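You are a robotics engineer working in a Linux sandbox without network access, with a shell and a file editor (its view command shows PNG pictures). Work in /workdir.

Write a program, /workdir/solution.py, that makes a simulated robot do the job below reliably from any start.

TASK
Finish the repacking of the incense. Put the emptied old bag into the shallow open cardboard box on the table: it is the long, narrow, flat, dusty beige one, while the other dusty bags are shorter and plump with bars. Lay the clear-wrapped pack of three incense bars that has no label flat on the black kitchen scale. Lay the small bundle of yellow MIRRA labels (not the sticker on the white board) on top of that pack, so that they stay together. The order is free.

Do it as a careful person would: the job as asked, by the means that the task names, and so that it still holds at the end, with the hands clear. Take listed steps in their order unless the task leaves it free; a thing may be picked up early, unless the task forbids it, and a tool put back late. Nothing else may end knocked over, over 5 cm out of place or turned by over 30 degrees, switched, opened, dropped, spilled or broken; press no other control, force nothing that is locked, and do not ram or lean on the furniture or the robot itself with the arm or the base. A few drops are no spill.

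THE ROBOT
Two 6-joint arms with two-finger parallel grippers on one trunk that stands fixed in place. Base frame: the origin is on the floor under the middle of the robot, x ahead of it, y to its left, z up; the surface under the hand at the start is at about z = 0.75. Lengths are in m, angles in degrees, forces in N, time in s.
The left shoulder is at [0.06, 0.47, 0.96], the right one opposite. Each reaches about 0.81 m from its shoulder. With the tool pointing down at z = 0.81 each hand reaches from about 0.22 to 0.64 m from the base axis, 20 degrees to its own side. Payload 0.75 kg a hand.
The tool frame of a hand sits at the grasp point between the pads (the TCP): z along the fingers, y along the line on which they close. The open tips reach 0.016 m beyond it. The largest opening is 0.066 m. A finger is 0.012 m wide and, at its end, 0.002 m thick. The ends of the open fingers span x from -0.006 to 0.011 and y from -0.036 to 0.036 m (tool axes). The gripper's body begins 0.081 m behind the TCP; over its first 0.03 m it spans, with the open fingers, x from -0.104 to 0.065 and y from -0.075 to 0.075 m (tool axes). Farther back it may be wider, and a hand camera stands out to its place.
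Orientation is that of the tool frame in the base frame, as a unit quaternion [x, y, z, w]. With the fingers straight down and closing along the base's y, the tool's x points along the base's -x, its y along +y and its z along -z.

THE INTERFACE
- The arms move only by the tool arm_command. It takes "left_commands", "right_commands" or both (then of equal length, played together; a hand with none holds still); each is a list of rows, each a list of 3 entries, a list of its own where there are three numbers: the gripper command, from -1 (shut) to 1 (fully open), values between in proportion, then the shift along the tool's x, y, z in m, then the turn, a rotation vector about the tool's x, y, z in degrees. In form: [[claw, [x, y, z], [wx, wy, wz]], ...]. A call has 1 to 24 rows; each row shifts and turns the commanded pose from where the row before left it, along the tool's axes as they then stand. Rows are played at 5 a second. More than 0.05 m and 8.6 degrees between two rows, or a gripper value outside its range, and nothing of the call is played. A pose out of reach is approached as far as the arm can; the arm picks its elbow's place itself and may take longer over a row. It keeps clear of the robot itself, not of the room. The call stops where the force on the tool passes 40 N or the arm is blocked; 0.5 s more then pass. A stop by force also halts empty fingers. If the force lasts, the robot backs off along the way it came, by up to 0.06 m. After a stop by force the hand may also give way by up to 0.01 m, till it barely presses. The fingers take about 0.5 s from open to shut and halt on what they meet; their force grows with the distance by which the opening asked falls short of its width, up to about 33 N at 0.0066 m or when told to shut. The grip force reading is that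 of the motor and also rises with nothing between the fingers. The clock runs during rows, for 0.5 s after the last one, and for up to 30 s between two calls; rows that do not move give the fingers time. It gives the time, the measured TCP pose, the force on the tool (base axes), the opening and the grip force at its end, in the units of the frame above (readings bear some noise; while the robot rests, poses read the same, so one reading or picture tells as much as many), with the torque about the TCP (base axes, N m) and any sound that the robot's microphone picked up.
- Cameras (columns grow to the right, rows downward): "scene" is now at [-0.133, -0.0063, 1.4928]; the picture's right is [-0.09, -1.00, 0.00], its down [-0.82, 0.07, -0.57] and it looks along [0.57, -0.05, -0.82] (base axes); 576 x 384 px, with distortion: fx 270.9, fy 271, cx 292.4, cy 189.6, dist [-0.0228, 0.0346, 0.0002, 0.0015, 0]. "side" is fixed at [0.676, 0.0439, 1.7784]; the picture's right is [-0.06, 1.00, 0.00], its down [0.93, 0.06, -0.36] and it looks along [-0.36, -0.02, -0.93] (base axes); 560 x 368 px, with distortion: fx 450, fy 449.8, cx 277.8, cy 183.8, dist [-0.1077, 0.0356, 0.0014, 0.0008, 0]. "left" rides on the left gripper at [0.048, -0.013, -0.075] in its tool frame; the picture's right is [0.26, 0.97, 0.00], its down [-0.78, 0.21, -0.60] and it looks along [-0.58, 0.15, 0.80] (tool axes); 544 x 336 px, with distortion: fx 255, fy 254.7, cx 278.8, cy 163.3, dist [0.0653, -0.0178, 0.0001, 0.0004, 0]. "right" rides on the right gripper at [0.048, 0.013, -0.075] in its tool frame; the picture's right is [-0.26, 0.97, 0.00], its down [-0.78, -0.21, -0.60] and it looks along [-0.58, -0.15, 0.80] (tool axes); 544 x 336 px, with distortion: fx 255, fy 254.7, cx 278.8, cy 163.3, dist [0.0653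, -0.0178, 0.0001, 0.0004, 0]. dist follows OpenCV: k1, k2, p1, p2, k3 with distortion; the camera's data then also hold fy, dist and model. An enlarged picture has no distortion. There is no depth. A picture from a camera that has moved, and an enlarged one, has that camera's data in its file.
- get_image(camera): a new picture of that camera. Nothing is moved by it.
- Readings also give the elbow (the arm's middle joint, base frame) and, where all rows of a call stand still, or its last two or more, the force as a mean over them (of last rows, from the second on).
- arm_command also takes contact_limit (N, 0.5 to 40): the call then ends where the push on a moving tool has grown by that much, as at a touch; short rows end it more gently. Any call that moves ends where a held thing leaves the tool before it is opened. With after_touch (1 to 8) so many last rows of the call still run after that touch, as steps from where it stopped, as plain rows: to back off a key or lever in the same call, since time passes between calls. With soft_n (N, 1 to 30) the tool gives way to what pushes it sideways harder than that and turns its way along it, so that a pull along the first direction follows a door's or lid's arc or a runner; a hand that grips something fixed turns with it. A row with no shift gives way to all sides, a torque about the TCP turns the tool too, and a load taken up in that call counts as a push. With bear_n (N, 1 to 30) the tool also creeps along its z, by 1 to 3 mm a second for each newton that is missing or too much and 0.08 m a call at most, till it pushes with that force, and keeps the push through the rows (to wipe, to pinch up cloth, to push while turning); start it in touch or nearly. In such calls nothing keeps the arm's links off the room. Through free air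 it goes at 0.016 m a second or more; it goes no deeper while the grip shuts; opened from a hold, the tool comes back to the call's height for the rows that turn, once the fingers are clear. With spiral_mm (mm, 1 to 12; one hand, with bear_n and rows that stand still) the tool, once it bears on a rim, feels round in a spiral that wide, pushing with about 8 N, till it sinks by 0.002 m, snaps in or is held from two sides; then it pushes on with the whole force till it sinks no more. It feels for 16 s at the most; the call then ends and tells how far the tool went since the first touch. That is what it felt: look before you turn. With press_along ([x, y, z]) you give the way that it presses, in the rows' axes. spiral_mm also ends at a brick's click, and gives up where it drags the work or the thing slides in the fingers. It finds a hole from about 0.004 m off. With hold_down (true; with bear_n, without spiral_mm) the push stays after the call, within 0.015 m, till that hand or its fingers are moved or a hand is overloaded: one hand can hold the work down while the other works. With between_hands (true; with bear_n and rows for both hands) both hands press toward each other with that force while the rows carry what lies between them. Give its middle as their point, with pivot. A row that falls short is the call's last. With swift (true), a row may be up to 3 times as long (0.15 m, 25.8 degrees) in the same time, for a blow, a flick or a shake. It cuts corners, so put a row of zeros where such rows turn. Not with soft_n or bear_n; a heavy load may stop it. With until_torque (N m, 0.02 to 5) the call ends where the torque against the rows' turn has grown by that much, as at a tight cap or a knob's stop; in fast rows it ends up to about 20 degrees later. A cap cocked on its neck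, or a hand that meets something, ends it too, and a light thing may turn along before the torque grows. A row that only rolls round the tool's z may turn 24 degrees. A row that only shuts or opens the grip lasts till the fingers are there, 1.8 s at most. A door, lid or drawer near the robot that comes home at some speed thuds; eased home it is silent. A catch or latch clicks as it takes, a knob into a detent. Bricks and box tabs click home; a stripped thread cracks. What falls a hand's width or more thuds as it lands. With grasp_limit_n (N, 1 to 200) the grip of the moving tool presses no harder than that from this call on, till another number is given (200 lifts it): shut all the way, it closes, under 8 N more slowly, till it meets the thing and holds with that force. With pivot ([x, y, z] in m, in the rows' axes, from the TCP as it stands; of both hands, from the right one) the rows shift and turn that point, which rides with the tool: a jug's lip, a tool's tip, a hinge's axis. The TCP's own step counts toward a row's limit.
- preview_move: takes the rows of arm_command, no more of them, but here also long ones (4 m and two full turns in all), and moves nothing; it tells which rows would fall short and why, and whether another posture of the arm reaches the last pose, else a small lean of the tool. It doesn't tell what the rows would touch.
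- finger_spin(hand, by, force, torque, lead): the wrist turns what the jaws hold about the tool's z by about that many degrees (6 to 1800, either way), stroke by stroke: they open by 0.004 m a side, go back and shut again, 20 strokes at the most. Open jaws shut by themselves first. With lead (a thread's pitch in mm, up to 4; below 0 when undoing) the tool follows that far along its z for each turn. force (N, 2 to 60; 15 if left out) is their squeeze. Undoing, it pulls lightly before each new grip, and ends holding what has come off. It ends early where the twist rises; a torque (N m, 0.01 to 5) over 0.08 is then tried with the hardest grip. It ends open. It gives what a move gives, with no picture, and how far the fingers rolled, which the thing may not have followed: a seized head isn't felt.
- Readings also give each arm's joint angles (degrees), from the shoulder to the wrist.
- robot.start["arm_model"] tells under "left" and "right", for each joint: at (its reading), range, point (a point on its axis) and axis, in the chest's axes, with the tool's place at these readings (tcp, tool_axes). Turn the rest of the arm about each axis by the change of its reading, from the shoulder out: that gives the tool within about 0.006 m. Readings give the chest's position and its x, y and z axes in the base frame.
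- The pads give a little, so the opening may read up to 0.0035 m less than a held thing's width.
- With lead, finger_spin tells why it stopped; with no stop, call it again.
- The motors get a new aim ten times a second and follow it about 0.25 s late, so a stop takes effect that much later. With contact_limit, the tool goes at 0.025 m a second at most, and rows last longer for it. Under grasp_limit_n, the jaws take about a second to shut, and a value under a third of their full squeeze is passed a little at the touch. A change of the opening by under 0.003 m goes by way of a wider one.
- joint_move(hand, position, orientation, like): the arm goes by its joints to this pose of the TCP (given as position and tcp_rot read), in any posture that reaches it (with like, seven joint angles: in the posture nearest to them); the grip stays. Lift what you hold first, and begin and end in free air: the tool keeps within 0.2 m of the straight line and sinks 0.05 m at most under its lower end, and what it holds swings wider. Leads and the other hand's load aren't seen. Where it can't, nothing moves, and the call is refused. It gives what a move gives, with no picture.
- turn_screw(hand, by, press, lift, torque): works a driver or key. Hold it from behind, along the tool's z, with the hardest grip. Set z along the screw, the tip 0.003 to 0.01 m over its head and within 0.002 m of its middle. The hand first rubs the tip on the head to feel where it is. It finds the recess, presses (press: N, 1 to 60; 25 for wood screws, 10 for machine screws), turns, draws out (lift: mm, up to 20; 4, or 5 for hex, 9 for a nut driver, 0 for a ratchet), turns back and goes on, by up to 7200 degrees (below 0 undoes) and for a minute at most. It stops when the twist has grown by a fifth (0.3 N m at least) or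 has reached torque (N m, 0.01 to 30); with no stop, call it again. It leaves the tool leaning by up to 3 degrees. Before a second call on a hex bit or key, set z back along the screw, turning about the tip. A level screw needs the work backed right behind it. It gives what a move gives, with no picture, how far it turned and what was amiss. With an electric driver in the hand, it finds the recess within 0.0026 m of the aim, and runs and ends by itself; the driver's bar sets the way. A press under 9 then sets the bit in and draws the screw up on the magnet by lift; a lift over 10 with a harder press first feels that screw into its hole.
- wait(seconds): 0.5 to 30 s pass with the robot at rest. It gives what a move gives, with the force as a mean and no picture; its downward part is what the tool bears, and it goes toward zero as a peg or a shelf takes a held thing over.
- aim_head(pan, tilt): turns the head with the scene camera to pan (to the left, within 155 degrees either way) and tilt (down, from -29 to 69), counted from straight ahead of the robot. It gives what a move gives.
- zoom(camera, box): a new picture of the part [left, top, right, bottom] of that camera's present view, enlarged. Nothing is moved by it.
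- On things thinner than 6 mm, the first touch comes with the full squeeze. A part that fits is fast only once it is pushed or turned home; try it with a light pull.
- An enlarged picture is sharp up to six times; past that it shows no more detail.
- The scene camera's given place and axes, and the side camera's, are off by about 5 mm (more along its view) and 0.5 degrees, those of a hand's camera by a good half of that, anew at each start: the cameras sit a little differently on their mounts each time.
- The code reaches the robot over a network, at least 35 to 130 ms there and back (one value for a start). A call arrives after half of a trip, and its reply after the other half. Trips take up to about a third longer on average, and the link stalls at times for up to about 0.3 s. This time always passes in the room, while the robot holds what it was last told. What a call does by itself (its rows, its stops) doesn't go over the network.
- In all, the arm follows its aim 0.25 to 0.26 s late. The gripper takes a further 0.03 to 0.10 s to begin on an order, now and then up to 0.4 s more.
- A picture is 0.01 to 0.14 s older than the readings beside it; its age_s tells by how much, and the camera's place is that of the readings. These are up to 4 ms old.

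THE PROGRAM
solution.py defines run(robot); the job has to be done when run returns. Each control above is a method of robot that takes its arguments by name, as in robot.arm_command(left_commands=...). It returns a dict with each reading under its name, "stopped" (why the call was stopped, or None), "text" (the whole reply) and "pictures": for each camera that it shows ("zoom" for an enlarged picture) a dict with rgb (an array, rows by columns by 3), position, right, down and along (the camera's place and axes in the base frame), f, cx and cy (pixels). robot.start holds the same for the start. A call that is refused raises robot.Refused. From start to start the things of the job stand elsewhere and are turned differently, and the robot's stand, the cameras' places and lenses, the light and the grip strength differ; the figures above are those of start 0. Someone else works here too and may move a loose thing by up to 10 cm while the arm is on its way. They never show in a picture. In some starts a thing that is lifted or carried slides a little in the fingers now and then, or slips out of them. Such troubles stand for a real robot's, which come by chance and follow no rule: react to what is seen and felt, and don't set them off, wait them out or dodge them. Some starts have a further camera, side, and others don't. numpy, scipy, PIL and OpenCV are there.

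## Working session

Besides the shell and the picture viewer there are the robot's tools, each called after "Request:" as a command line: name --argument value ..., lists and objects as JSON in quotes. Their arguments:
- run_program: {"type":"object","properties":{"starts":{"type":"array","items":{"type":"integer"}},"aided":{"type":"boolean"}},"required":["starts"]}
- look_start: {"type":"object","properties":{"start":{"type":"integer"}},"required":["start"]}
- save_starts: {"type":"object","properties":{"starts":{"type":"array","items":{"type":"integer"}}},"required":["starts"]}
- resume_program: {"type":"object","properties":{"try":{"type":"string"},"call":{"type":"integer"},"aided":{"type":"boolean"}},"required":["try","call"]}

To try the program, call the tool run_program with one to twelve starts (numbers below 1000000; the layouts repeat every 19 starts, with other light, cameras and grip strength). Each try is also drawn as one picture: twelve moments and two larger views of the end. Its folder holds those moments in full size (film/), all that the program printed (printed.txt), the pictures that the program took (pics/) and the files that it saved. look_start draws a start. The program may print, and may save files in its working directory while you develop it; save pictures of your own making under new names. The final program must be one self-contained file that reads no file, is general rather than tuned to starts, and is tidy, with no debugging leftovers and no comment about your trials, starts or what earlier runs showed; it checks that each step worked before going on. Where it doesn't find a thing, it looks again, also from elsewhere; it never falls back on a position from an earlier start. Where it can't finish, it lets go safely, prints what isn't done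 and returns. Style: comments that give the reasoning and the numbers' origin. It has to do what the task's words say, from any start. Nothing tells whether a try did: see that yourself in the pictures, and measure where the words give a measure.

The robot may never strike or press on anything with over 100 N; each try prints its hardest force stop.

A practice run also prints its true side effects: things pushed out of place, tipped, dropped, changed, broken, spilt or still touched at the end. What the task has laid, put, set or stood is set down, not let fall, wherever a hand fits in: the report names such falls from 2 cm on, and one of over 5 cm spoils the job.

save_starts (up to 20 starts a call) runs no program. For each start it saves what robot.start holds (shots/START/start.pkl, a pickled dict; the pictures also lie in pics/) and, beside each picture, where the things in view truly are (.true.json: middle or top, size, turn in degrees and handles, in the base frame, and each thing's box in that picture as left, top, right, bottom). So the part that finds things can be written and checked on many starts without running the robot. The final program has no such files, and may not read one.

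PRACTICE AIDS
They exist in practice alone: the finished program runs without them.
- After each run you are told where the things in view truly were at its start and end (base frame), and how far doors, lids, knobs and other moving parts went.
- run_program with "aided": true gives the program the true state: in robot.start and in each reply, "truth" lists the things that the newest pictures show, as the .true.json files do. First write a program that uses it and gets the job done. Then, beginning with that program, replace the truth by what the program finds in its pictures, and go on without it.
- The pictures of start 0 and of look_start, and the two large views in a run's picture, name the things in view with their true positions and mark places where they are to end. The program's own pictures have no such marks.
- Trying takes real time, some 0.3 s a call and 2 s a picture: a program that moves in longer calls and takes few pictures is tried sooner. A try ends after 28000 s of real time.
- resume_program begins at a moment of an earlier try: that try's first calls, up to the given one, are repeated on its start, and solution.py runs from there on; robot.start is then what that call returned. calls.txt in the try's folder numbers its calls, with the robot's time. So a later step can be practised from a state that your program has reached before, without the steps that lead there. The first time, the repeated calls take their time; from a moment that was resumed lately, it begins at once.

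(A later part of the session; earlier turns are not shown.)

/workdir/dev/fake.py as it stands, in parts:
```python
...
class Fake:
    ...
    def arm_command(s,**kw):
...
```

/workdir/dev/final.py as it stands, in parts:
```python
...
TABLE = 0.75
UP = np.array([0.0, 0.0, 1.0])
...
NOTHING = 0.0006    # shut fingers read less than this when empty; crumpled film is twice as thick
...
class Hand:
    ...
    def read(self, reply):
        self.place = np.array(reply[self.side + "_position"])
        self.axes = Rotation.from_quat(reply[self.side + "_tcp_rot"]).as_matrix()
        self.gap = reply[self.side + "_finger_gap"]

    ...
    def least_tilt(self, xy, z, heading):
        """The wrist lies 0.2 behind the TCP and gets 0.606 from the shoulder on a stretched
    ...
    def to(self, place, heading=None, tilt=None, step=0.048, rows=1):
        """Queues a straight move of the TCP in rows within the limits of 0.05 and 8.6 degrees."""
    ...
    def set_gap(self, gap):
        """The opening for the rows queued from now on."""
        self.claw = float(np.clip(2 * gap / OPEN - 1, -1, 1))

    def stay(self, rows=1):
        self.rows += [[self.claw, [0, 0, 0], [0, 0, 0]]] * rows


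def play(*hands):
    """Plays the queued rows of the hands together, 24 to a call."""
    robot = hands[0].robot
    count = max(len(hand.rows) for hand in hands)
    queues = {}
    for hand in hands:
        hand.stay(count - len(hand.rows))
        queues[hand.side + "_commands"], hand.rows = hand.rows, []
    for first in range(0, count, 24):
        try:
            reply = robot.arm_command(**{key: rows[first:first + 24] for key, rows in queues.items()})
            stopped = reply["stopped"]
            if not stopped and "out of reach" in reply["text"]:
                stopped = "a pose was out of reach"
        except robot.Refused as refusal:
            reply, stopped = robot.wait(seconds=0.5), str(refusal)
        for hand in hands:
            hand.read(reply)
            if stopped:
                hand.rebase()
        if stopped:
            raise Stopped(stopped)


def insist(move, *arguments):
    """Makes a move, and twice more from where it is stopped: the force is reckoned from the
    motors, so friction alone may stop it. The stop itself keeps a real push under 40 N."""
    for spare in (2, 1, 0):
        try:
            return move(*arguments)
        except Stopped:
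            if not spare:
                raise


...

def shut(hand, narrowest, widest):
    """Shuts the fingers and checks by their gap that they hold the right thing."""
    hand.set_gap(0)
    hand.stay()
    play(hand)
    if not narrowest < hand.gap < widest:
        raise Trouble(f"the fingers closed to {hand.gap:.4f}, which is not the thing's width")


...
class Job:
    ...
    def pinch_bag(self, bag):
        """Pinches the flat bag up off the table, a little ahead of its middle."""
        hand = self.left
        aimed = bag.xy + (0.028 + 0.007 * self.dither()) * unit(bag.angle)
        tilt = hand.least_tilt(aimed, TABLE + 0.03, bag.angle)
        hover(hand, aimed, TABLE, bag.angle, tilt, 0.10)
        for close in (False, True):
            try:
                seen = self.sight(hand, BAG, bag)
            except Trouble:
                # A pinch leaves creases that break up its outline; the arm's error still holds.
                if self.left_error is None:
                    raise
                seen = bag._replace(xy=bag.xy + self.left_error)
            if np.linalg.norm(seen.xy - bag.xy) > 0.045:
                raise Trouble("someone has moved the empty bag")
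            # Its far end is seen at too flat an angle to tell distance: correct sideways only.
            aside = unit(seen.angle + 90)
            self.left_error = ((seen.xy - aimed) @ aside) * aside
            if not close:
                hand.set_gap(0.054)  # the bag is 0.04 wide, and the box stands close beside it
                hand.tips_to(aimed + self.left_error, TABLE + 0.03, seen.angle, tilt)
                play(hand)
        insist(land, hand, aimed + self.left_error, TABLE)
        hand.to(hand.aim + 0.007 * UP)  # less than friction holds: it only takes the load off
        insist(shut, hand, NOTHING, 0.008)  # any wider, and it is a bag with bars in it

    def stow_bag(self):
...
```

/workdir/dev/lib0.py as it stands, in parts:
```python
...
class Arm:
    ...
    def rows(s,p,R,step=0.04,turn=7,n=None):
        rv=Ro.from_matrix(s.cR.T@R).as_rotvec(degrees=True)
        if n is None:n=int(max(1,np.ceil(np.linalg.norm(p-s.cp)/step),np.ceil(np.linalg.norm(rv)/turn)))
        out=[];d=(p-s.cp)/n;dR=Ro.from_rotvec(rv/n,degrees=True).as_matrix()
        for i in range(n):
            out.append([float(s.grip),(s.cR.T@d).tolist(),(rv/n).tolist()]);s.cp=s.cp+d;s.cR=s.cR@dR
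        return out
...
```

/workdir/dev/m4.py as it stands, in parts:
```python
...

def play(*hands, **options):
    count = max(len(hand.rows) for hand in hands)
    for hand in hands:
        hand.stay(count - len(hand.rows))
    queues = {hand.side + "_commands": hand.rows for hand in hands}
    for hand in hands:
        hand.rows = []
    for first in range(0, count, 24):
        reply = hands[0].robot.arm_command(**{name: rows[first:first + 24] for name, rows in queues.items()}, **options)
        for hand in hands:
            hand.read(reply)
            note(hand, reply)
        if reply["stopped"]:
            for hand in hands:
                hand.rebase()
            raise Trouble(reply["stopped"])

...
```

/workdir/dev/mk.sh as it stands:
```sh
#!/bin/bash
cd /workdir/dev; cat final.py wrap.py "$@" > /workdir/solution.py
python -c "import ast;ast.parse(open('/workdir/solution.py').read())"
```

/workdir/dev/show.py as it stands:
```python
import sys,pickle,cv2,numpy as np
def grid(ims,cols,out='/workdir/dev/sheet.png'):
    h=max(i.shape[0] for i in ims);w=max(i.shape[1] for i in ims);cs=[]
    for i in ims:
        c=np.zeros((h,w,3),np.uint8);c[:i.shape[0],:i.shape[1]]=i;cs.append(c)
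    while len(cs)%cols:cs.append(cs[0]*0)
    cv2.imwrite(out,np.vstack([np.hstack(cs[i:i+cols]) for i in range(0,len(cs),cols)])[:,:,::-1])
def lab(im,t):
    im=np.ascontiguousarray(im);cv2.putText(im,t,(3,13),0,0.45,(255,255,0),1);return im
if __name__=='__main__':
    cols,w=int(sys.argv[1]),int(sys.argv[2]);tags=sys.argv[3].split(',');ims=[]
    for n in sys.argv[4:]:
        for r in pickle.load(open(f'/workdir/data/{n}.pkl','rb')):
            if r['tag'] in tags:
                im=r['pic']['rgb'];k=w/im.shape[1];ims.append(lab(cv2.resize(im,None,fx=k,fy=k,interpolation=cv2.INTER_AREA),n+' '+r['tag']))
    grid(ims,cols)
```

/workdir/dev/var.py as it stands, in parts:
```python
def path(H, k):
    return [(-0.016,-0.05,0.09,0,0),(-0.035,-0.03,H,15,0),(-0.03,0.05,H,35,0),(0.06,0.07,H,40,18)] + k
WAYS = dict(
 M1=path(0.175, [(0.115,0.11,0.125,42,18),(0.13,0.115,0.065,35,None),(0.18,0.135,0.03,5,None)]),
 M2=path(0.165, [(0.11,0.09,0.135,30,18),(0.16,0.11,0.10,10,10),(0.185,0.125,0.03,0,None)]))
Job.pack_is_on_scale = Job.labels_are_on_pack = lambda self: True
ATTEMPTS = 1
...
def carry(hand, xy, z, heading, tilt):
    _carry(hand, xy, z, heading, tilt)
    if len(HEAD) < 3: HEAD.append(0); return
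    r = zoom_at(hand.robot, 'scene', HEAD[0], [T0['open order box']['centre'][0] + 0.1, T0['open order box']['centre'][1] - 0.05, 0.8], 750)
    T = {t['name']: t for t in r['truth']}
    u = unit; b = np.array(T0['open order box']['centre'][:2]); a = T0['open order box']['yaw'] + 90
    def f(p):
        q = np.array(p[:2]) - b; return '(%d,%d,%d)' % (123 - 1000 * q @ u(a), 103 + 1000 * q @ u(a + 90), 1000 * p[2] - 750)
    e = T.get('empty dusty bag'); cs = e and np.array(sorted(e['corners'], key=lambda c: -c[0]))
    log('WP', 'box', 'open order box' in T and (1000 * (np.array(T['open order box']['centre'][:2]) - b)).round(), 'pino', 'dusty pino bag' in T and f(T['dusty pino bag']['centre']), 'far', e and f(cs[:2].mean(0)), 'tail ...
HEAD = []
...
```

Request:
resume_program --try "033_start110" --call 13

```text
start 110: the program ran to its end; ended at 23 s after 12 calls; force stops 0; side effects: old bag is still touched; picture: runs/036_start110/film.png
truly, at the start (base frame, m): empty dusty bag middle [0.554, 0.117, 0.756]; order box top [0.456, 0.272, 0.756], turned -92.0 degrees; unlabelled incense pack middle [0.454, -0.057, 0.756], turned -38.0 degrees; kitchen scale pan top [0.518, -0.25, 0.768], turned -90.0 degrees; bundle of mirra labels middle [0.638, -0.105, 0.755], turned -2.0 degrees; open order box middle [0.456, 0.272, 0.787], turned -92.0 degrees; kitchen scale tare button middle [0.414, -0.305, 0.769], slid to -0.0 (shut 0.0, open 0.002); label slip middle [0.529, 0.115, 0.751], its own corners [[0.505, 0.124, 0.751], [0.506, 0.103, 0.751], [0.554, 0.107, 0.751], [0.552, 0.128, 0.751]], 100% lying open; kitchen scale middle [0.5, -0.25, 0.759], turned -90.0 degrees; packing tape roll middle [0.437, -0.421, 0.774], turned -90.0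 degrees; sealed bundle of cellophane bags middle [0.454, 0.471, 0.752], its own corners [[0.344, 0.568, 0.753], [0.311, 0.506, 0.753], [0.564, 0.375, 0.752], [0.597, 0.437, 0.753]], 100% lying open; new cellophane bag middle [0.449, 0.477, 0.755]; crumpled empty bag middle [0.509, 0.532, 0.757]; pino incense bar middle [0.74, 0.105, 0.756], turned -82.0 degrees
truly, at the end (base frame, m): empty dusty bag middle [0.53, 0.175, 0.879]; order box top [0.454, 0.279, 0.756], turned -91.0 degrees; unlabelled incense pack middle [0.454, -0.057, 0.756], turned -38.0 degrees; kitchen scale pan top [0.518, -0.25, 0.768], turned -90.0 degrees; bundle of mirra labels middle [0.638, -0.105, 0.755], turned -2.0 degrees; label slip middle [0.501, 0.173, 0.892], its own corners [[0.481, 0.188, 0.884], [0.477, 0.168, 0.883], [0.521, 0.158, 0.9], [0.525, 0.179, 0.901]], 100% lying open; pino incense bar middle [0.658, 0.143, 0.795], turned -123.0 degrees; pino incense bar middle [0.649, 0.132, 0.789], turned -122.0 degrees; dusty pino bag middle [0.66, 0.136, 0.792]; pino label slip middle [0.701, 0.122, 0.779], its own corners [[0.686, 0.143, 0.794], [0.673, 0.114, 0.782], [0.717, 0.101, 0.766], [0.728, 0.132, 0.774]], 100% lying open; open order box middle [0.454, 0.278, 0.787], turned -91.0 degrees; dark brown glass tumbler middle [0.71, 0.425, 0.825], turned -90.0 degrees; canela incense bar middle [0.84, 0.173, 0.756], turned -79.0 degrees; canela incense bar middle [0.845, 0.16, 0.756], turned -79.0 degrees; palo santo incense bar middle [0.839, 0.254, 0.758], turned -63.0 degrees; wooden lattice trivet middle [0.71, 0.425, 0.756], turned -66.0 degrees
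truly, parts that move: kitchen scale tare button slides from 0 (shut) to 2 (open) mm: -0 at the start, -0 to -0 on the way, -0 at the end
```

Request:
resume_program --try "029_start130" --call 12

```text
start 130: the program ran to its end; ended at 20 s after 12 calls; force stops 0; side effects: old bag is still touched; picture: runs/037_start130/film.png
truly, at the start (base frame, m): empty dusty bag middle [0.554, 0.067, 0.756]; order box top [0.468, 0.226, 0.756], turned -89.0 degrees; unlabelled incense pack middle [0.438, -0.093, 0.756], turned -106.0 degrees; kitchen scale pan top [0.518, -0.3, 0.768], turned -90.0 degrees; bundle of mirra labels middle [0.63, -0.118, 0.755], turned -166.0 degrees; tape strip middle [0.3, 0.086, 0.75], turned -96.0 degrees; kitchen scale tare button middle [0.414, -0.355, 0.769], slid to -0.0 (shut 0.0, open 0.002); open order box middle [0.468, 0.226, 0.787], turned -89.0 degrees; kitchen scale middle [0.5, -0.3, 0.759], turned -90.0 degrees; label slip middle [0.529, 0.065, 0.751], its own corners [[0.505, 0.074, 0.751], [0.506, 0.053, 0.751], [0.554, 0.057, 0.751], [0.552, 0.078, 0.751]], 100% lying open; packing tape roll middle [0.437, -0.471, 0.774], turned -90.0 degrees; sealed bundle of cellophane bags middle [0.454, 0.421, 0.752], its own corners [[0.344, 0.518, 0.753], [0.311, 0.456, 0.753], [0.564, 0.325, 0.752], [0.597, 0.387, 0.753]], 100% lying open; new cellophane bag middle [0.449, 0.427, 0.755]
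truly, at the end (base frame, m): empty dusty bag middle [0.525, 0.125, 0.885]; order box top [0.467, 0.23, 0.756], turned -88.0 degrees; unlabelled incense pack middle [0.438, -0.093, 0.756], turned -106.0 degrees; kitchen scale pan top [0.518, -0.3, 0.768], turned -90.0 degrees; bundle of mirra labels middle [0.63, -0.118, 0.755], turned -166.0 degrees; label slip middle [0.5, 0.123, 0.899], its own corners [[0.477, 0.132, 0.89], [0.479, 0.111, 0.891], [0.523, 0.115, 0.909], [0.522, 0.135, 0.907]], 100% lying open; pino incense bar middle [0.649, 0.097, 0.797], turned -130.0 degrees; pino incense bar middle [0.643, 0.085, 0.79], turned -130.0 degrees; dusty pino bag middle [0.653, 0.089, 0.793]; open order box middle [0.467, 0.229, 0.787], turned -88.0 degrees; pino label slip middle [0.693, 0.07, 0.779], its own corners [[0.681, 0.092, 0.795], [0.664, 0.065, 0.782], [0.705, 0.047, 0.764], [0.721, 0.075, 0.775]], 98% lying open; dark brown glass tumbler middle [0.71, 0.375, 0.825], turned -90.0 degrees; canela incense bar middle [0.84, 0.123, 0.756], turned -79.0 degrees; packing tape roll middle [0.437, -0.471, 0.774], turned -90.0 degrees; wooden lattice trivet middle [0.71, 0.375, 0.756], turned -66.0 degrees; canela incense bar middle [0.845, 0.11, 0.756], turned -79.0 degrees
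truly, parts that move: kitchen scale tare button slides from 0 (shut) to 2 (open) mm: -0 at the start, -0 to -0 on the way, -0 at the end
```

```bash
cd /workdir/dev; cat ../runs/036_start110/log.txt ../runs/037_start130/log.txt | cut -c1-200
```

```text
ease 12.9 [0.5803, 0.1248, 0.7673] [-1.  3. -1.] [-20.1, 15.6, 2.0] 0.0538 0.1 
gap 0.005 14.9 [0.5821, 0.1242, 0.7724] [0. 2. 4.] [-7.7, 5.9, 3.9] 0.0053 0.0 
gap 0.001 15.9 [0.5822, 0.1242, 0.7722] [0. 2. 4.] [-7.5, 5.7, 3.5] 0.0015 33.2 
up 17.0 [0.5771, 0.1289, 0.7865] [ -5.   7. -26.] [-0.5, 0.8, -7.4] 0.0015 32.8 
up 18.0 [0.578, 0.1283, 0.8257] [ -4.   6. -27.] [0.1, 0.2, -8.5] 0.0015 32.8 
up 19.3 [0.5802, 0.1269, 0.8665] [ -2.   5. -26.] [7.2, -4.8, -8.3] 0.0015 32.8 
up 20.4 [0.582, 0.1258, 0.91] [  0.   4. -23.] [-2.6, 2.1, -8.0] 0.0015 33.4 
side 21.7 [0.5712, 0.1519, 0.9127] [ -1.   0. -20.] [25.5, -19.7, 0.4] 0.0015 33.5 
side 22.8 [0.561, 0.1827, 0.9154] [ -1.   1. -18.] [22.0, -15.9, -0.2] 0.0015 32.8 
ease 11.6 [0.5748, 0.0607, 0.7738] [-1.  0. -2.] [15.3, -17.2, 0.8] 0.0541 0.0 
gap 0.005 13.2 [0.5734, 0.0618, 0.773] [-2.  1. -3.] [6.5, -7.9, 1.2] 0.0044 0.0 
gap 0.001 14.3 [0.5733, 0.0619, 0.7729] [-2.  1. -3.] [-4.2, 3.3, 3.4] 0.0013 32.1 
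up 15.3 [0.5706, 0.0663, 0.7942] [ -5.   6. -27.] [11.0, -12.2, -8.2] 0.0013 32.2 
up 16.2 [0.5706, 0.0665, 0.8297] [ -5.   6. -31.] [-1.5, 1.4, -8.0] 0.0013 31.6 
up 17.2 [0.5719, 0.0649, 0.8704] [ -4.   4. -30.] [-0.4, -0.2, -8.7] 0.0013 32.0 
up 18.1 [0.5741, 0.0633, 0.9097] [ -1.   3. -31.] [-0.2, -0.5, -8.7] 0.0013 32.4 
side 19.2 [0.5635, 0.092, 0.9176] [ -2.   1. -23.] [19.9, -21.6, -2.1] 0.0013 31.8 
side 20.1 [0.5533, 0.1223, 0.9196] [ -2.   2. -21.] [17.5, -17.8, -1.3] 0.0013 31.5 
```

```bash
cd /workdir/dev; python - <<'EOF'
s=open('final.py').read()
s=s.replace("tilt = hand.least_tilt(aimed, TABLE + 0.03, bag.angle)","tilt = max(12, hand.least_tilt(aimed, TABLE + 0.03, bag.angle))")
s=s.replace('''def play(*hands):
    """Plays the queued rows of the hands together, 24 to a call."""''','''def play(*hands, **options):
    """Plays the queued rows of the hands together, 24 to a call."""''')
s=s.replace('''            reply = robot.arm_command(**{key: rows[first:first + 24] for key, rows in queues.items()})
''','''            part = {key: rows[first:first + 24] for key, rows in queues.items()}
            reply = robot.arm_command(**part, **options)
''')
s=s.replace('''def shut(hand, narrowest, widest):
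    """Shuts the fingers and checks by their gap that they hold the right thing."""
    hand.set_gap(0)
    hand.stay()
    play(hand)
''','''def shut(hand, narrowest, widest, squeeze=200):
    """Shuts the fingers and checks by their gap that they hold the right thing."""
    hand.set_gap(0)
    hand.stay()
    play(hand, grasp_limit_n=squeeze)
''')
s=s.replace('''        hand.to(hand.aim + 0.007 * UP)  # less than friction holds: it only takes the load off
        insist(shut, hand, NOTHING, 0.008)  # any wider, and it is a bag with bars in it
''','''        hand.to(hand.aim + 0.002 * UP)
        hand.set_gap(0.005)
        hand.stay(2)
        play(hand)
        shut(hand, NOTHING, 0.004, squeeze=10)  # any wider, and it is a bag with bars in it
''')
s=s.replace("    for spare in (2, 1, 0):","    for spare in (1, 0):").replace("and twice more from","and once more from")
open('final.py','w').write(s)
v=open('var.py').read()
a=v.index('WAYS = dict(');b=v.index('Job.pack_is')
v=v[:a]+'''WAYS = dict(
 N1=path(0.165, [(0.11,0.09,0.135,30,18),(0.16,0.115,0.10,10,10),(0.20,0.16,0.03,-15,None)]),
 N2=[(-0.016,-0.05,0.09,0,0),(-0.035,-0.03,0.165,15,0),(-0.025,0.03,0.165,35,0),(0.06,0.06,0.165,40,18),(0.11,0.10,0.135,30,18),(0.16,0.135,0.10,5,10),(0.20,0.16,0.03,-25,None)])
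'''+v[b:]
v=v.replace("if len(HEAD) < 3:","if len(HEAD) < 4:")
open('var.py','w').write(v)
EOF
./mk.sh var.py
```

```text
(no output)
```

Request:
run_program --starts '[123,130,126,110,107,128,111,125]' --aided true

```text
start 123: the program ran to its end; ended at 32 s after 33 calls; force stops 0; side effects: none; picture: runs/038_start123/film.png
truly, at the start (base frame, m): empty dusty bag middle [0.504, 0.066, 0.756]; order box top [0.418, 0.226, 0.756], turned -89.0 degrees; unlabelled incense pack middle [0.375, -0.096, 0.756], turned -2.0 degrees; kitchen scale pan top [0.468, -0.3, 0.768], turned -90.0 degrees; bundle of mirra labels middle [0.622, -0.085, 0.755], turned -9.0 degrees; kitchen scale tare button middle [0.364, -0.355, 0.769], slid to -0.0 (shut 0.0, open 0.002); open order box middle [0.418, 0.226, 0.787], turned -89.0 degrees; label slip middle [0.479, 0.065, 0.751], its own corners [[0.455, 0.074, 0.751], [0.456, 0.053, 0.751], [0.504, 0.057, 0.751], [0.502, 0.077, 0.751]], 100% lying open; kitchen scale middle [0.45, -0.3, 0.759], turned -90.0 degrees; packing tape roll middle [0.387, -0.471, 0.774], turned -90.0 degrees; pino incense bar middle [0.69, 0.055, 0.756], turned -82.0 degrees; sealed bundle of cellophane bags middle [0.404, 0.421, 0.752], its own corners [[0.294, 0.518, 0.753], [0.262, 0.456, 0.753], [0.514, 0.324, 0.752], [0.547, 0.387, 0.753]], 100% lying open; new cellophane bag middle [0.399, 0.427, 0.755]; pino incense bar middle [0.695, 0.039, 0.756], turned -82.0 degrees
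truly, at the end (base frame, m): empty dusty bag middle [0.358, 0.227, 0.768]; order box top [0.415, 0.233, 0.757], turned -87.0 degrees; unlabelled incense pack middle [0.375, -0.096, 0.756], turned -2.0 degrees; kitchen scale pan top [0.468, -0.3, 0.768], turned -90.0 degrees; bundle of mirra labels middle [0.622, -0.085, 0.755], turned -9.0 degrees; packing tape roll middle [0.387, -0.471, 0.774], turned -90.0 degrees; kitchen scale tare button middle [0.364, -0.355, 0.769], slid to -0.0 (shut 0.0, open 0.002); new cellophane bag middle [0.398, 0.429, 0.755]; sealed bundle of cellophane bags middle [0.404, 0.421, 0.752], its own corners [[0.294, 0.518, 0.753], [0.262, 0.456, 0.753], [0.514, 0.325, 0.752], [0.546, 0.387, 0.753]], 100% lying open; crumpled empty bag middle [0.398, 0.552, 0.762]; crumpled empty bag middle [0.46, 0.482, 0.757]; label slip middle [0.335, 0.234, 0.764], its own corners [[0.322, 0.211, 0.763], [0.343, 0.209, 0.763], [0.349, 0.256, 0.765], [0.328, 0.259, 0.765]], 100% lying open; kitchen scale middle [0.45, -0.3, 0.759], turned -90.0 degrees; open order box middle [0.415, 0.232, 0.788], turned -87.0 degrees; dusty pino bag middle [0.495, 0.231, 0.81]; pino incense bar middle [0.505, 0.234, 0.812], turned 72.0 degrees
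truly, parts that move: kitchen scale tare button slides from 0 (shut) to 2 (open) mm: -0 at the start, -0 to -0 on the way, -0 at the end
All three steps are done.

start 130: the program ran to its end; ended at 31 s after 33 calls; force stops 0; side effects: none; picture: runs/038_start130/film.png
truly, at the start (base frame, m): empty dusty bag middle [0.554, 0.067, 0.756]; order box top [0.468, 0.226, 0.756], turned -89.0 degrees; unlabelled incense pack middle [0.438, -0.093, 0.756], turned -106.0 degrees; kitchen scale pan top [0.518, -0.3, 0.768], turned -90.0 degrees; bundle of mirra labels middle [0.63, -0.118, 0.755], turned -166.0 degrees; tape strip middle [0.3, 0.086, 0.75], turned -96.0 degrees; kitchen scale tare button middle [0.414, -0.355, 0.769], slid to -0.0 (shut 0.0, open 0.002); open order box middle [0.468, 0.226, 0.787], turned -89.0 degrees; kitchen scale middle [0.5, -0.3, 0.759], turned -90.0 degrees; label slip middle [0.529, 0.065, 0.751], its own corners [[0.505, 0.074, 0.751], [0.506, 0.053, 0.751], [0.554, 0.057, 0.751], [0.552, 0.078, 0.751]], 100% lying open; packing tape roll middle [0.437, -0.471, 0.774], turned -90.0 degrees; sealed bundle of cellophane bags middle [0.454, 0.421, 0.752], its own corners [[0.344, 0.518, 0.753], [0.311, 0.456, 0.753], [0.564, 0.325, 0.752], [0.597, 0.387, 0.753]], 100% lying open; new cellophane bag middle [0.449, 0.427, 0.755]
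truly, at the end (base frame, m): empty dusty bag middle [0.39, 0.266, 0.793]; order box top [0.467, 0.229, 0.756], turned -88.0 degrees; unlabelled incense pack middle [0.438, -0.093, 0.756], turned -106.0 degrees; kitchen scale pan top [0.518, -0.3, 0.768], turned -90.0 degrees; bundle of mirra labels middle [0.63, -0.118, 0.755], turned -166.0 degrees; packing tape roll middle [0.437, -0.471, 0.774], turned -90.0 degrees; kitchen scale tare button middle [0.414, -0.355, 0.769], slid to -0.0 (shut 0.0, open 0.002); label slip middle [0.348, 0.271, 0.781], its own corners [[0.355, 0.283, 0.758], [0.358, 0.262, 0.758], [0.342, 0.259, 0.803], [0.34, 0.28, 0.804]], 46% lying open; new cellophane bag middle [0.449, 0.427, 0.755]; sealed bundle of cellophane bags middle [0.454, 0.421, 0.752], its own corners [[0.344, 0.518, 0.753], [0.311, 0.456, 0.753], [0.564, 0.325, 0.752], [0.597, 0.387, 0.753]], 100% lying open; crumpled empty bag middle [0.448, 0.553, 0.762]; crumpled empty bag middle [0.509, 0.482, 0.757]; kitchen scale middle [0.5, -0.3, 0.759], turned -90.0 degrees; open order box middle [0.467, 0.228, 0.787], turned -88.0 degrees; new cellophane bag middle [0.488, -0.675, 0.75]; mobile phone middle [0.575, -0.565, 0.754], turned -82.0 degrees
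truly, parts that move: kitchen scale tare button slides from 0 (shut) to 2 (open) mm: -0 at the start, -0 to -0 on the way, -0 at the end
All three steps are done.

start 126: the program ran to its end; ended at 44 s after 43 calls; force stops 0; side effects: none; picture: runs/038_start126/film.png
truly, at the start (base frame, m): empty dusty bag middle [0.554, 0.217, 0.756]; order box top [0.468, 0.376, 0.756], turned -89.0 degrees; unlabelled incense pack middle [0.379, 0.015, 0.756], turned 69.0 degrees; kitchen scale pan top [0.518, -0.15, 0.768], turned -90.0 degrees; bundle of mirra labels middle [0.617, 0.122, 0.755], turned -101.0 degrees; kitchen scale tare button middle [0.414, -0.205, 0.769], slid to -0.0 (shut 0.0, open 0.002); kitchen scale middle [0.5, -0.15, 0.759], turned -90.0 degrees; packing tape roll middle [0.437, -0.321, 0.774], turned -90.0 degrees; open order box middle [0.468, 0.376, 0.787], turned -89.0 degrees; label slip middle [0.529, 0.215, 0.751], its own corners [[0.505, 0.224, 0.751], [0.506, 0.203, 0.751], [0.554, 0.207, 0.751], [0.552, 0.228, 0.751]], 100% lying open
truly, at the end (base frame, m): empty dusty bag middle [0.39, 0.422, 0.797]; order box top [0.456, 0.382, 0.757], turned -87.0 degrees; unlabelled incense pack middle [0.379, 0.015, 0.756], turned 69.0 degrees; kitchen scale pan top [0.518, -0.15, 0.768], turned -90.0 degrees; bundle of mirra labels middle [0.617, 0.122, 0.755], turned -101.0 degrees; label slip middle [0.337, 0.421, 0.781], its own corners [[0.344, 0.432, 0.758], [0.344, 0.411, 0.758], [0.33, 0.41, 0.804], [0.33, 0.431, 0.804]], 40% lying open; open order box middle [0.456, 0.381, 0.788], turned -87.0 degrees; packing tape roll middle [0.437, -0.321, 0.774], turned -90.0 degrees; new cellophane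 bag middle [0.449, 0.579, 0.755]; dusty pino bag middle [0.519, 0.365, 0.782]; pino incense bar middle [0.519, 0.375, 0.778], turned 42.0 degrees; sealed bundle of cellophane bags middle [0.454, 0.571, 0.752], its own corners [[0.344, 0.668, 0.753], [0.311, 0.606, 0.753], [0.564, 0.475, 0.752], [0.597, 0.537, 0.753]], 100% lying open; new cellophane bag middle [0.488, -0.525, 0.75]; pino incense bar middle [0.544, 0.326, 0.8], turned -40.0 degrees; tape strip middle [0.3, 0.236, 0.75], turned -96.0 degrees; new cellophane bag middle [0.488, -0.605, 0.75]
truly, parts that move: kitchen scale tare button slides from 0 (shut) to 2 (open) mm: -0 at the start, -0 to -0 on the way, -0 at the end
Not done: putting the empty bag into the box.

start 110: the program ran to its end; ended at 30 s after 27 calls; force stops 3, the hardest at 40 N; side effects: none; picture: runs/038_start110/film.png
truly, at the start (base frame, m): empty dusty bag middle [0.554, 0.117, 0.756]; order box top [0.456, 0.272, 0.756], turned -92.0 degrees; unlabelled incense pack middle [0.454, -0.057, 0.756], turned -38.0 degrees; kitchen scale pan top [0.518, -0.25, 0.768], turned -90.0 degrees; bundle of mirra labels middle [0.638, -0.105, 0.755], turned -2.0 degrees; open order box middle [0.456, 0.272, 0.787], turned -92.0 degrees; kitchen scale tare button middle [0.414, -0.305, 0.769], slid to -0.0 (shut 0.0, open 0.002); label slip middle [0.529, 0.115, 0.751], its own corners [[0.505, 0.124, 0.751], [0.506, 0.103, 0.751], [0.554, 0.107, 0.751], [0.552, 0.128, 0.751]], 100% lying open; kitchen scale middle [0.5, -0.25, 0.759], turned -90.0 degrees; packing tape roll middle [0.437, -0.421, 0.774], turned -90.0 degrees; sealed bundle of cellophane bags middle [0.454, 0.471, 0.752], its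 own corners [[0.344, 0.568, 0.753], [0.311, 0.506, 0.753], [0.564, 0.375, 0.752], [0.597, 0.437, 0.753]], 100% lying open; new cellophane bag middle [0.449, 0.477, 0.755]; crumpled empty bag middle [0.509, 0.532, 0.757]; pino incense bar middle [0.74, 0.105, 0.756], turned -82.0 degrees
truly, at the end (base frame, m): empty dusty bag middle [0.541, 0.124, 0.765]; order box top [0.454, 0.279, 0.756], turned -91.0 degrees; unlabelled incense pack middle [0.454, -0.057, 0.756], turned -38.0 degrees; kitchen scale pan top [0.518, -0.25, 0.768], turned -90.0 degrees; bundle of mirra labels middle [0.638, -0.105, 0.755], turned -2.0 degrees; packing tape roll middle [0.437, -0.421, 0.774], turned -90.0 degrees; kitchen scale tare button middle [0.414, -0.305, 0.769], slid to -0.0 (shut 0.0, open 0.002); new cellophane bag middle [0.449, 0.477, 0.755]; sealed bundle of cellophane bags middle [0.454, 0.471, 0.752], its own corners [[0.344, 0.568, 0.753], [0.311, 0.506, 0.753], [0.564, 0.375, 0.752], [0.597, 0.437, 0.753]], 100% lying open; crumpled empty bag middle [0.448, 0.603, 0.762]; open order box middle [0.454, 0.278, 0.787], turned -91.0 degrees; crumpled empty bag middle [0.509, 0.532, 0.757]; new cellophane bag middle [0.488, -0.625, 0.75]; kitchen scale middle [0.5, -0.25, 0.759], turned -90.0 degrees; mobile phone middle [0.575, -0.515, 0.754], turned -82.0 degrees
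truly, parts that move: kitchen scale tare button slides from 0 (shut) to 2 (open) mm: -0 at the start, -0 to -0 on the way, -0 at the end
Trouble in putting the empty bag into the box: stopped in row 3 (left hand): the force on the tool passed its limit at 40 N (the readings are from after the stop); the commanded pose is now the measured one
Trouble in drawing the arms back: stopped in row 1 (left hand): the force on the tool passed its limit at 40 N (the readings are from after the stop); the commanded pose is now the measured one
Not done: putting the empty bag into the box.

start 107: the program ran to its end; ended at 45 s after 43 calls; force stops 0; side effects: none; picture: runs/038_start107/film.png
truly, at the start (base frame, m): empty dusty bag middle [0.554, 0.217, 0.756]; order box top [0.468, 0.376, 0.756], turned -89.0 degrees; unlabelled incense pack middle [0.379, 0.015, 0.756], turned 69.0 degrees; kitchen scale pan top [0.518, -0.15, 0.768], turned -90.0 degrees; bundle of mirra labels middle [0.617, 0.122, 0.755], turned -101.0 degrees; open order box middle [0.468, 0.376, 0.787], turned -89.0 degrees; label slip middle [0.529, 0.215, 0.751], its own corners [[0.505, 0.224, 0.751], [0.506, 0.203, 0.751], [0.554, 0.207, 0.751], [0.552, 0.228, 0.751]], 100% lying open; kitchen scale tare button middle [0.414, -0.205, 0.769], slid to -0.0 (shut 0.0, open 0.002); kitchen scale middle [0.5, -0.15, 0.759], turned -90.0 degrees; packing tape roll middle [0.437, -0.321, 0.774], turned -90.0 degrees
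truly, at the end (base frame, m): empty dusty bag middle [0.4, 0.42, 0.787]; order box top [0.466, 0.379, 0.756], turned -88.0 degrees; unlabelled incense pack middle [0.379, 0.015, 0.756], turned 69.0 degrees; kitchen scale pan top [0.518, -0.15, 0.768], turned -90.0 degrees; bundle of mirra labels middle [0.617, 0.122, 0.755], turned -101.0 degrees; label slip middle [0.379, 0.429, 0.765], its own corners [[0.401, 0.443, 0.764], [0.404, 0.422, 0.762], [0.356, 0.415, 0.767], [0.354, 0.436, 0.768]], 100% lying open; open order box middle [0.466, 0.378, 0.787], turned -88.0 degrees; packing tape roll middle [0.437, -0.321, 0.774], turned -90.0 degrees; new cellophane bag middle [0.449, 0.577, 0.755]; sealed bundle of cellophane bags middle [0.454, 0.571, 0.752], its own corners [[0.344, 0.668, 0.753], [0.311, 0.606, 0.753], [0.564, 0.475, 0.752], [0.597, 0.537, 0.753]], 100% lying open; new cellophane bag middle [0.488, -0.525, 0.75]; dusty pino bag middle [0.525, 0.364, 0.78]; pino incense bar middle [0.525, 0.372, 0.778], turned -48.0 degrees; tape strip middle [0.3, 0.236, 0.75], turned -96.0 degrees; pino incense bar middle [0.557, 0.317, 0.802], turned -33.0 degrees; new cellophane bag middle [0.488, -0.605, 0.75]
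truly, parts that move: kitchen scale tare button slides from 0 (shut) to 2 (open) mm: -0 at the start, -0 to -0 on the way, -0 at the end
Not done: putting the empty bag into the box.

start 128: the program ran to its end; ended at 31 s after 33 calls; force stops 0; side effects: none; picture: runs/038_start128/film.png
truly, at the start (base frame, m): empty dusty bag middle [0.504, 0.066, 0.756]; order box top [0.418, 0.226, 0.756], turned -89.0 degrees; unlabelled incense pack middle [0.45, -0.063, 0.756], turned 171.0 degrees; kitchen scale pan top [0.468, -0.3, 0.768], turned -90.0 degrees; bundle of mirra labels middle [0.584, -0.116, 0.755], turned 140.0 degrees; open order box middle [0.418, 0.226, 0.787], turned -89.0 degrees; label slip middle [0.479, 0.065, 0.751], its own corners [[0.455, 0.074, 0.751], [0.456, 0.053, 0.751], [0.504, 0.057, 0.751], [0.502, 0.077, 0.751]], 100% lying open; sealed bundle of cellophane bags middle [0.404, 0.421, 0.752], its own corners [[0.294, 0.518, 0.753], [0.262, 0.456, 0.753], [0.514, 0.324, 0.752], [0.547, 0.387, 0.753]], 100% lying open; kitchen scale tare button middle [0.364, -0.355, 0.769], slid to -0.0 (shut 0.0, open 0.002); new cellophane bag middle [0.399, 0.427, 0.755]; kitchen scale middle [0.45, -0.3, 0.759], turned -90.0 degrees
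truly, at the end (base frame, m): empty dusty bag middle [0.343, 0.256, 0.794]; order box top [0.417, 0.229, 0.756], turned -88.0 degrees; unlabelled incense pack middle [0.45, -0.063, 0.756], turned 171.0 degrees; kitchen scale pan top [0.468, -0.3, 0.768], turned -90.0 degrees; bundle of mirra labels middle [0.584, -0.116, 0.755], turned 140.0 degrees; packing tape roll middle [0.387, -0.471, 0.774], turned -90.0 degrees; kitchen scale tare button middle [0.364, -0.355, 0.769], slid to -0.0 (shut 0.0, open 0.002); new cellophane bag middle [0.399, 0.427, 0.755]; sealed bundle of cellophane bags middle [0.404, 0.421, 0.752], its own corners [[0.294, 0.518, 0.753], [0.262, 0.456, 0.753], [0.514, 0.325, 0.752], [0.547, 0.387, 0.753]], 100% lying open; crumpled empty bag middle [0.398, 0.552, 0.762]; crumpled empty bag middle [0.459, 0.482, 0.757]; label slip middle [0.298, 0.246, 0.781], its own corners [[0.301, 0.258, 0.758], [0.306, 0.237, 0.757], [0.295, 0.234, 0.804], [0.29, 0.255, 0.804]], 31% lying open; kitchen scale middle [0.45, -0.3, 0.759], turned -90.0 degrees; open order box middle [0.417, 0.228, 0.787], turned -88.0 degrees; mobile phone middle [0.525, -0.565, 0.754], turned -82.0 degrees; dusty pino bag middle [0.472, 0.21, 0.782]
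truly, parts that move: kitchen scale tare button slides from 0 (shut) to 2 (open) mm: -0 at the start, -0 to -0 on the way, -0 at the end
All three steps are done.

start 111: the program ran to its end; ended at 33 s after 28 calls; force stops 3, the hardest at 48 N; side effects: none; picture: runs/038_start111/film.png
truly, at the start (base frame, m): empty dusty bag middle [0.554, 0.067, 0.756]; order box top [0.468, 0.226, 0.756], turned -89.0 degrees; unlabelled incense pack middle [0.438, -0.093, 0.756], turned -106.0 degrees; kitchen scale pan top [0.518, -0.3, 0.768], turned -90.0 degrees; bundle of mirra labels middle [0.63, -0.118, 0.755], turned -166.0 degrees; open order box middle [0.468, 0.226, 0.787], turned -89.0 degrees; label slip middle [0.529, 0.065, 0.751], its own corners [[0.505, 0.074, 0.751], [0.506, 0.053, 0.751], [0.554, 0.057, 0.751], [0.552, 0.078, 0.751]], 100% lying open; kitchen scale tare button middle [0.414, -0.355, 0.769], slid to -0.0 (shut 0.0, open 0.002); kitchen scale middle [0.5, -0.3, 0.759], turned -90.0 degrees; sealed bundle of cellophane bags middle [0.454, 0.421, 0.752], its own corners [[0.344, 0.518, 0.753], [0.311, 0.456, 0.753], [0.564, 0.325, 0.752], [0.597, 0.387, 0.753]], 100% lying open; new cellophane bag middle [0.449, 0.427, 0.755]
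truly, at the end (base frame, m): empty dusty bag middle [0.556, 0.064, 0.758]; order box top [0.463, 0.234, 0.757], turned -87.0 degrees; unlabelled incense pack middle [0.438, -0.093, 0.756], turned -106.0 degrees; kitchen scale pan top [0.518, -0.3, 0.768], turned -90.0 degrees; bundle of mirra labels middle [0.63, -0.118, 0.755], turned -166.0 degrees; packing tape roll middle [0.437, -0.471, 0.774], turned -90.0 degrees; kitchen scale tare button middle [0.414, -0.355, 0.769], slid to -0.0 (shut 0.0, open 0.002); new cellophane bag middle [0.446, 0.431, 0.755]; sealed bundle of cellophane bags middle [0.454, 0.421, 0.752], its own corners [[0.344, 0.518, 0.753], [0.311, 0.456, 0.753], [0.564, 0.325, 0.752], [0.596, 0.387, 0.753]], 100% lying open; crumpled empty bag middle [0.448, 0.553, 0.762]; crumpled empty bag middle [0.505, 0.483, 0.756]; kitchen scale middle [0.5, -0.3, 0.759], turned -90.0 degrees; open order box middle [0.464, 0.233, 0.788], turned -87.0 degrees; new cellophane bag middle [0.488, -0.675, 0.75]; mobile phone middle [0.575, -0.565, 0.754], turned -82.0 degrees
truly, parts that move: kitchen scale tare button slides from 0 (shut) to 2 (open) mm: -0 at the start, -0 to -0 on the way, -0 at the end
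Trouble in putting the empty bag into the box: stopped in row 3 (left hand): the force on the tool passed its limit at 46 N (the readings are from after the stop); the commanded pose is now the measured one
Trouble in drawing the arms back: stopped in row 3 (left hand): the force on the tool passed its limit at 40 N (the readings are from after the stop); the commanded pose is now the measured one
Not done: putting the empty bag into the box.

start 125: the program ran to its end; ended at 37 s after 33 calls; force stops 0; side effects: none; picture: runs/038_start125/film.png
truly, at the start (base frame, m): empty dusty bag middle [0.504, 0.066, 0.756]; order box top [0.418, 0.226, 0.756], turned -89.0 degrees; unlabelled incense pack middle [0.404, -0.146, 0.756], turned 92.0 degrees; kitchen scale pan top [0.468, -0.3, 0.768], turned -90.0 degrees; bundle of mirra labels middle [0.457, -0.076, 0.755], turned 95.0 degrees; kitchen scale tare button middle [0.364, -0.355, 0.769], slid to -0.0 (shut 0.0, open 0.002); kitchen scale middle [0.45, -0.3, 0.759], turned -90.0 degrees; open order box middle [0.418, 0.226, 0.787], turned -89.0 degrees; label slip middle [0.479, 0.065, 0.751], its own corners [[0.455, 0.074, 0.751], [0.456, 0.053, 0.751], [0.504, 0.057, 0.751], [0.502, 0.077, 0.751]], 100% lying open; packing tape roll middle [0.387, -0.471, 0.774], turned -90.0 degrees
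truly, at the end (base frame, m): empty dusty bag middle [0.344, 0.259, 0.792]; order box top [0.415, 0.231, 0.756], turned -88.0 degrees; unlabelled incense pack middle [0.404, -0.146, 0.756], turned 92.0 degrees; kitchen scale pan top [0.468, -0.3, 0.768], turned -90.0 degrees; bundle of mirra labels middle [0.457, -0.076, 0.755], turned 95.0 degrees; packing tape roll middle [0.387, -0.471, 0.774], turned -90.0 degrees; kitchen scale tare button middle [0.364, -0.355, 0.769], slid to -0.0 (shut 0.0, open 0.002); new cellophane bag middle [0.399, 0.428, 0.755]; sealed bundle of cellophane bags middle [0.404, 0.421, 0.752], its own corners [[0.294, 0.518, 0.753], [0.262, 0.456, 0.753], [0.514, 0.325, 0.752], [0.547, 0.387, 0.753]], 100% lying open; crumpled empty bag middle [0.398, 0.552, 0.762]; label slip middle [0.294, 0.249, 0.782], its own corners [[0.292, 0.261, 0.759], [0.296, 0.24, 0.757], [0.297, 0.237, 0.805], [0.296, 0.257, 0.806]], 11% lying open; crumpled empty bag middle [0.459, 0.482, 0.757]; kitchen scale middle [0.45, -0.3, 0.759], turned -90.0 degrees; open order box middle [0.415, 0.23, 0.787], turned -88.0 degrees; mobile phone middle [0.525, -0.565, 0.754], turned -82.0 degrees; new cellophane bag middle [0.438, -0.675, 0.75]
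truly, parts that move: kitchen scale tare button slides from 0 (shut) to 2 (open) mm: -0 at the start, -0 to -0 on the way, -0 at the end
All three steps are done.
```

```bash
cd /workdir/dev; python ends.py 038 4 400 | cut -d' ' -f1,2,9- ; for d in ../runs/038_*; do echo $d; grep -h "^WP\|stopped\|PRINT" $d/log.txt | cut -c1-150 | tail -4; done
```

```text
107 N2 | mid (187,147,37) top 64 (98,120,14) (100,109,43) (242,166,43) (248,132,47) pino (64,86,30) str 0.0
110 N1 | mid (33,-49,15) top 40 (-96,-47,5) (-93,-1,2) (162,-110,16) (174,-72,0) pino None str 0.008
111 N2 | mid (39,-70,8) top 28 (-104,-85,1) (-101,-37,2) (184,-101,5) (188,-57,1) pino None str 0.016
123 N2 | mid (180,100,18) top 40 (86,113,37) (193,149,14) (207,-1,7) (249,6,6) pino (43,97,60) str 0.248
125 N2 | mid (192,134,42) top 77 (118,97,28) (136,150,31) (243,104,46) (246,141,7) pino None str 0.239
126 N1 | mid (186,147,47) top 86 (94,108,47) (95,117,15) (245,132,64) (247,169,42) pino (60,83,32) str 0.008
128 N1 | mid (195,133,44) top 80 (109,111,14) (127,90,46) (244,142,55) (245,108,48) pino (68,83,32) str 0.27
130 N1 | mid (198,143,43) top 84 (121,102,14) (130,86,42) (244,167,61) (248,133,55) pino None str 0.243
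../runs/038_start107
WP box [-1.  1.] pino (-24,23,69) far (9,43,119) tail (224,152,44)
WP box [-2.  2.] pino (2,75,81) far (54,87,100) tail (243,150,7)
WP box [-2.  2.] pino (58,98,51) far (100,115,30) tail (246,147,35)
PRINT Not done: putting the empty bag into the box.
../runs/038_start110
PRINT Trouble in putting the empty bag into the box: stopped in row 3 (left hand): the force on the tool passed its limit at 40 N (the readings are fr
l t=20.8 p=[0.5875 0.127  0.8377] err=[-0.7  0.3 10.6] h=2 a=21 F=[-12.6, 9.9, -1.6] gap=0.0016 stopped in row 1 (left hand): the force on the tool pa
PRINT Trouble in drawing the arms back: stopped in row 1 (left hand): the force on the tool passed its limit at 40 N (the readings are from after the 
PRINT Not done: putting the empty bag into the box.
../runs/038_start111
l t=24.5 p=[0.5569 0.0632 0.7787] err=[ 256.9 -386.8 -301.3] h=0 a=0 F=[11.4, -12.7, 1.3] gap=0.0506 stopped in row 3 (left hand): the force on the to
r t=24.5 p=[ 0.3006 -0.4509  1.0778] err=[ 0.6 -0.9 -2.2] h=0 a=0 F=[-0.8, 0.3, 0.1] gap=0.0659 stopped in row 3 (left hand): the force on the tool pa
PRINT Trouble in drawing the arms back: stopped in row 3 (left hand): the force on the tool passed its limit at 40 N (the readings are from after the 
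PRINT Not done: putting the empty bag into the box.
../runs/038_start123
WP box [-3.  6.] pino (-21,35,65) far (16,46,131) tail (253,163,81)
WP box [-3.  6.] pino (8,72,80) far (60,85,102) tail (322,129,69)
WP box [-3.  6.] pino (46,109,70) far (104,128,53) tail (291,70,131)
PRINT All three steps are done.
../runs/038_start125
WP box [-2.  4.] pino (-25,47,62) far (17,52,116) tail (221,135,38)
WP box [-3.  5.] pino (0,79,80) far (55,90,98) tail (249,123,7)
WP box [-3.  4.] pino (63,86,15) far (122,131,22) tail (251,126,41)
PRINT All three steps are done.
../runs/038_start126
WP box [-2.  2.] pino (-27,36,67) far (6,48,122) tail (206,154,20)
WP box [-12.   6.] pino (5,62,78) far (57,73,96) tail (255,153,7)
WP box [-12.   6.] pino (72,93,44) far (106,116,30) tail (261,151,47)
PRINT Not done: putting the empty bag into the box.
../runs/038_start128
WP box [-1.  2.] pino (-20,34,66) far (27,35,114) tail (226,129,33)
WP box [-1.  2.] pino (8,69,81) far (71,68,103) tail (246,126,12)
WP box [-1.  2.] pino (69,87,32) far (119,102,29) tail (249,126,47)
PRINT All three steps are done.
../runs/038_start130
WP box [-2.  3.] pino (-23,28,62) far (11,43,119) tail (229,151,50)
WP box [-2.  3.] pino (-1,75,79) far (54,82,96) tail (245,141,7)
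WP box [-1.  2.] pino (72,84,15) far (129,96,27) tail (250,144,54)
PRINT All three steps are done.
```

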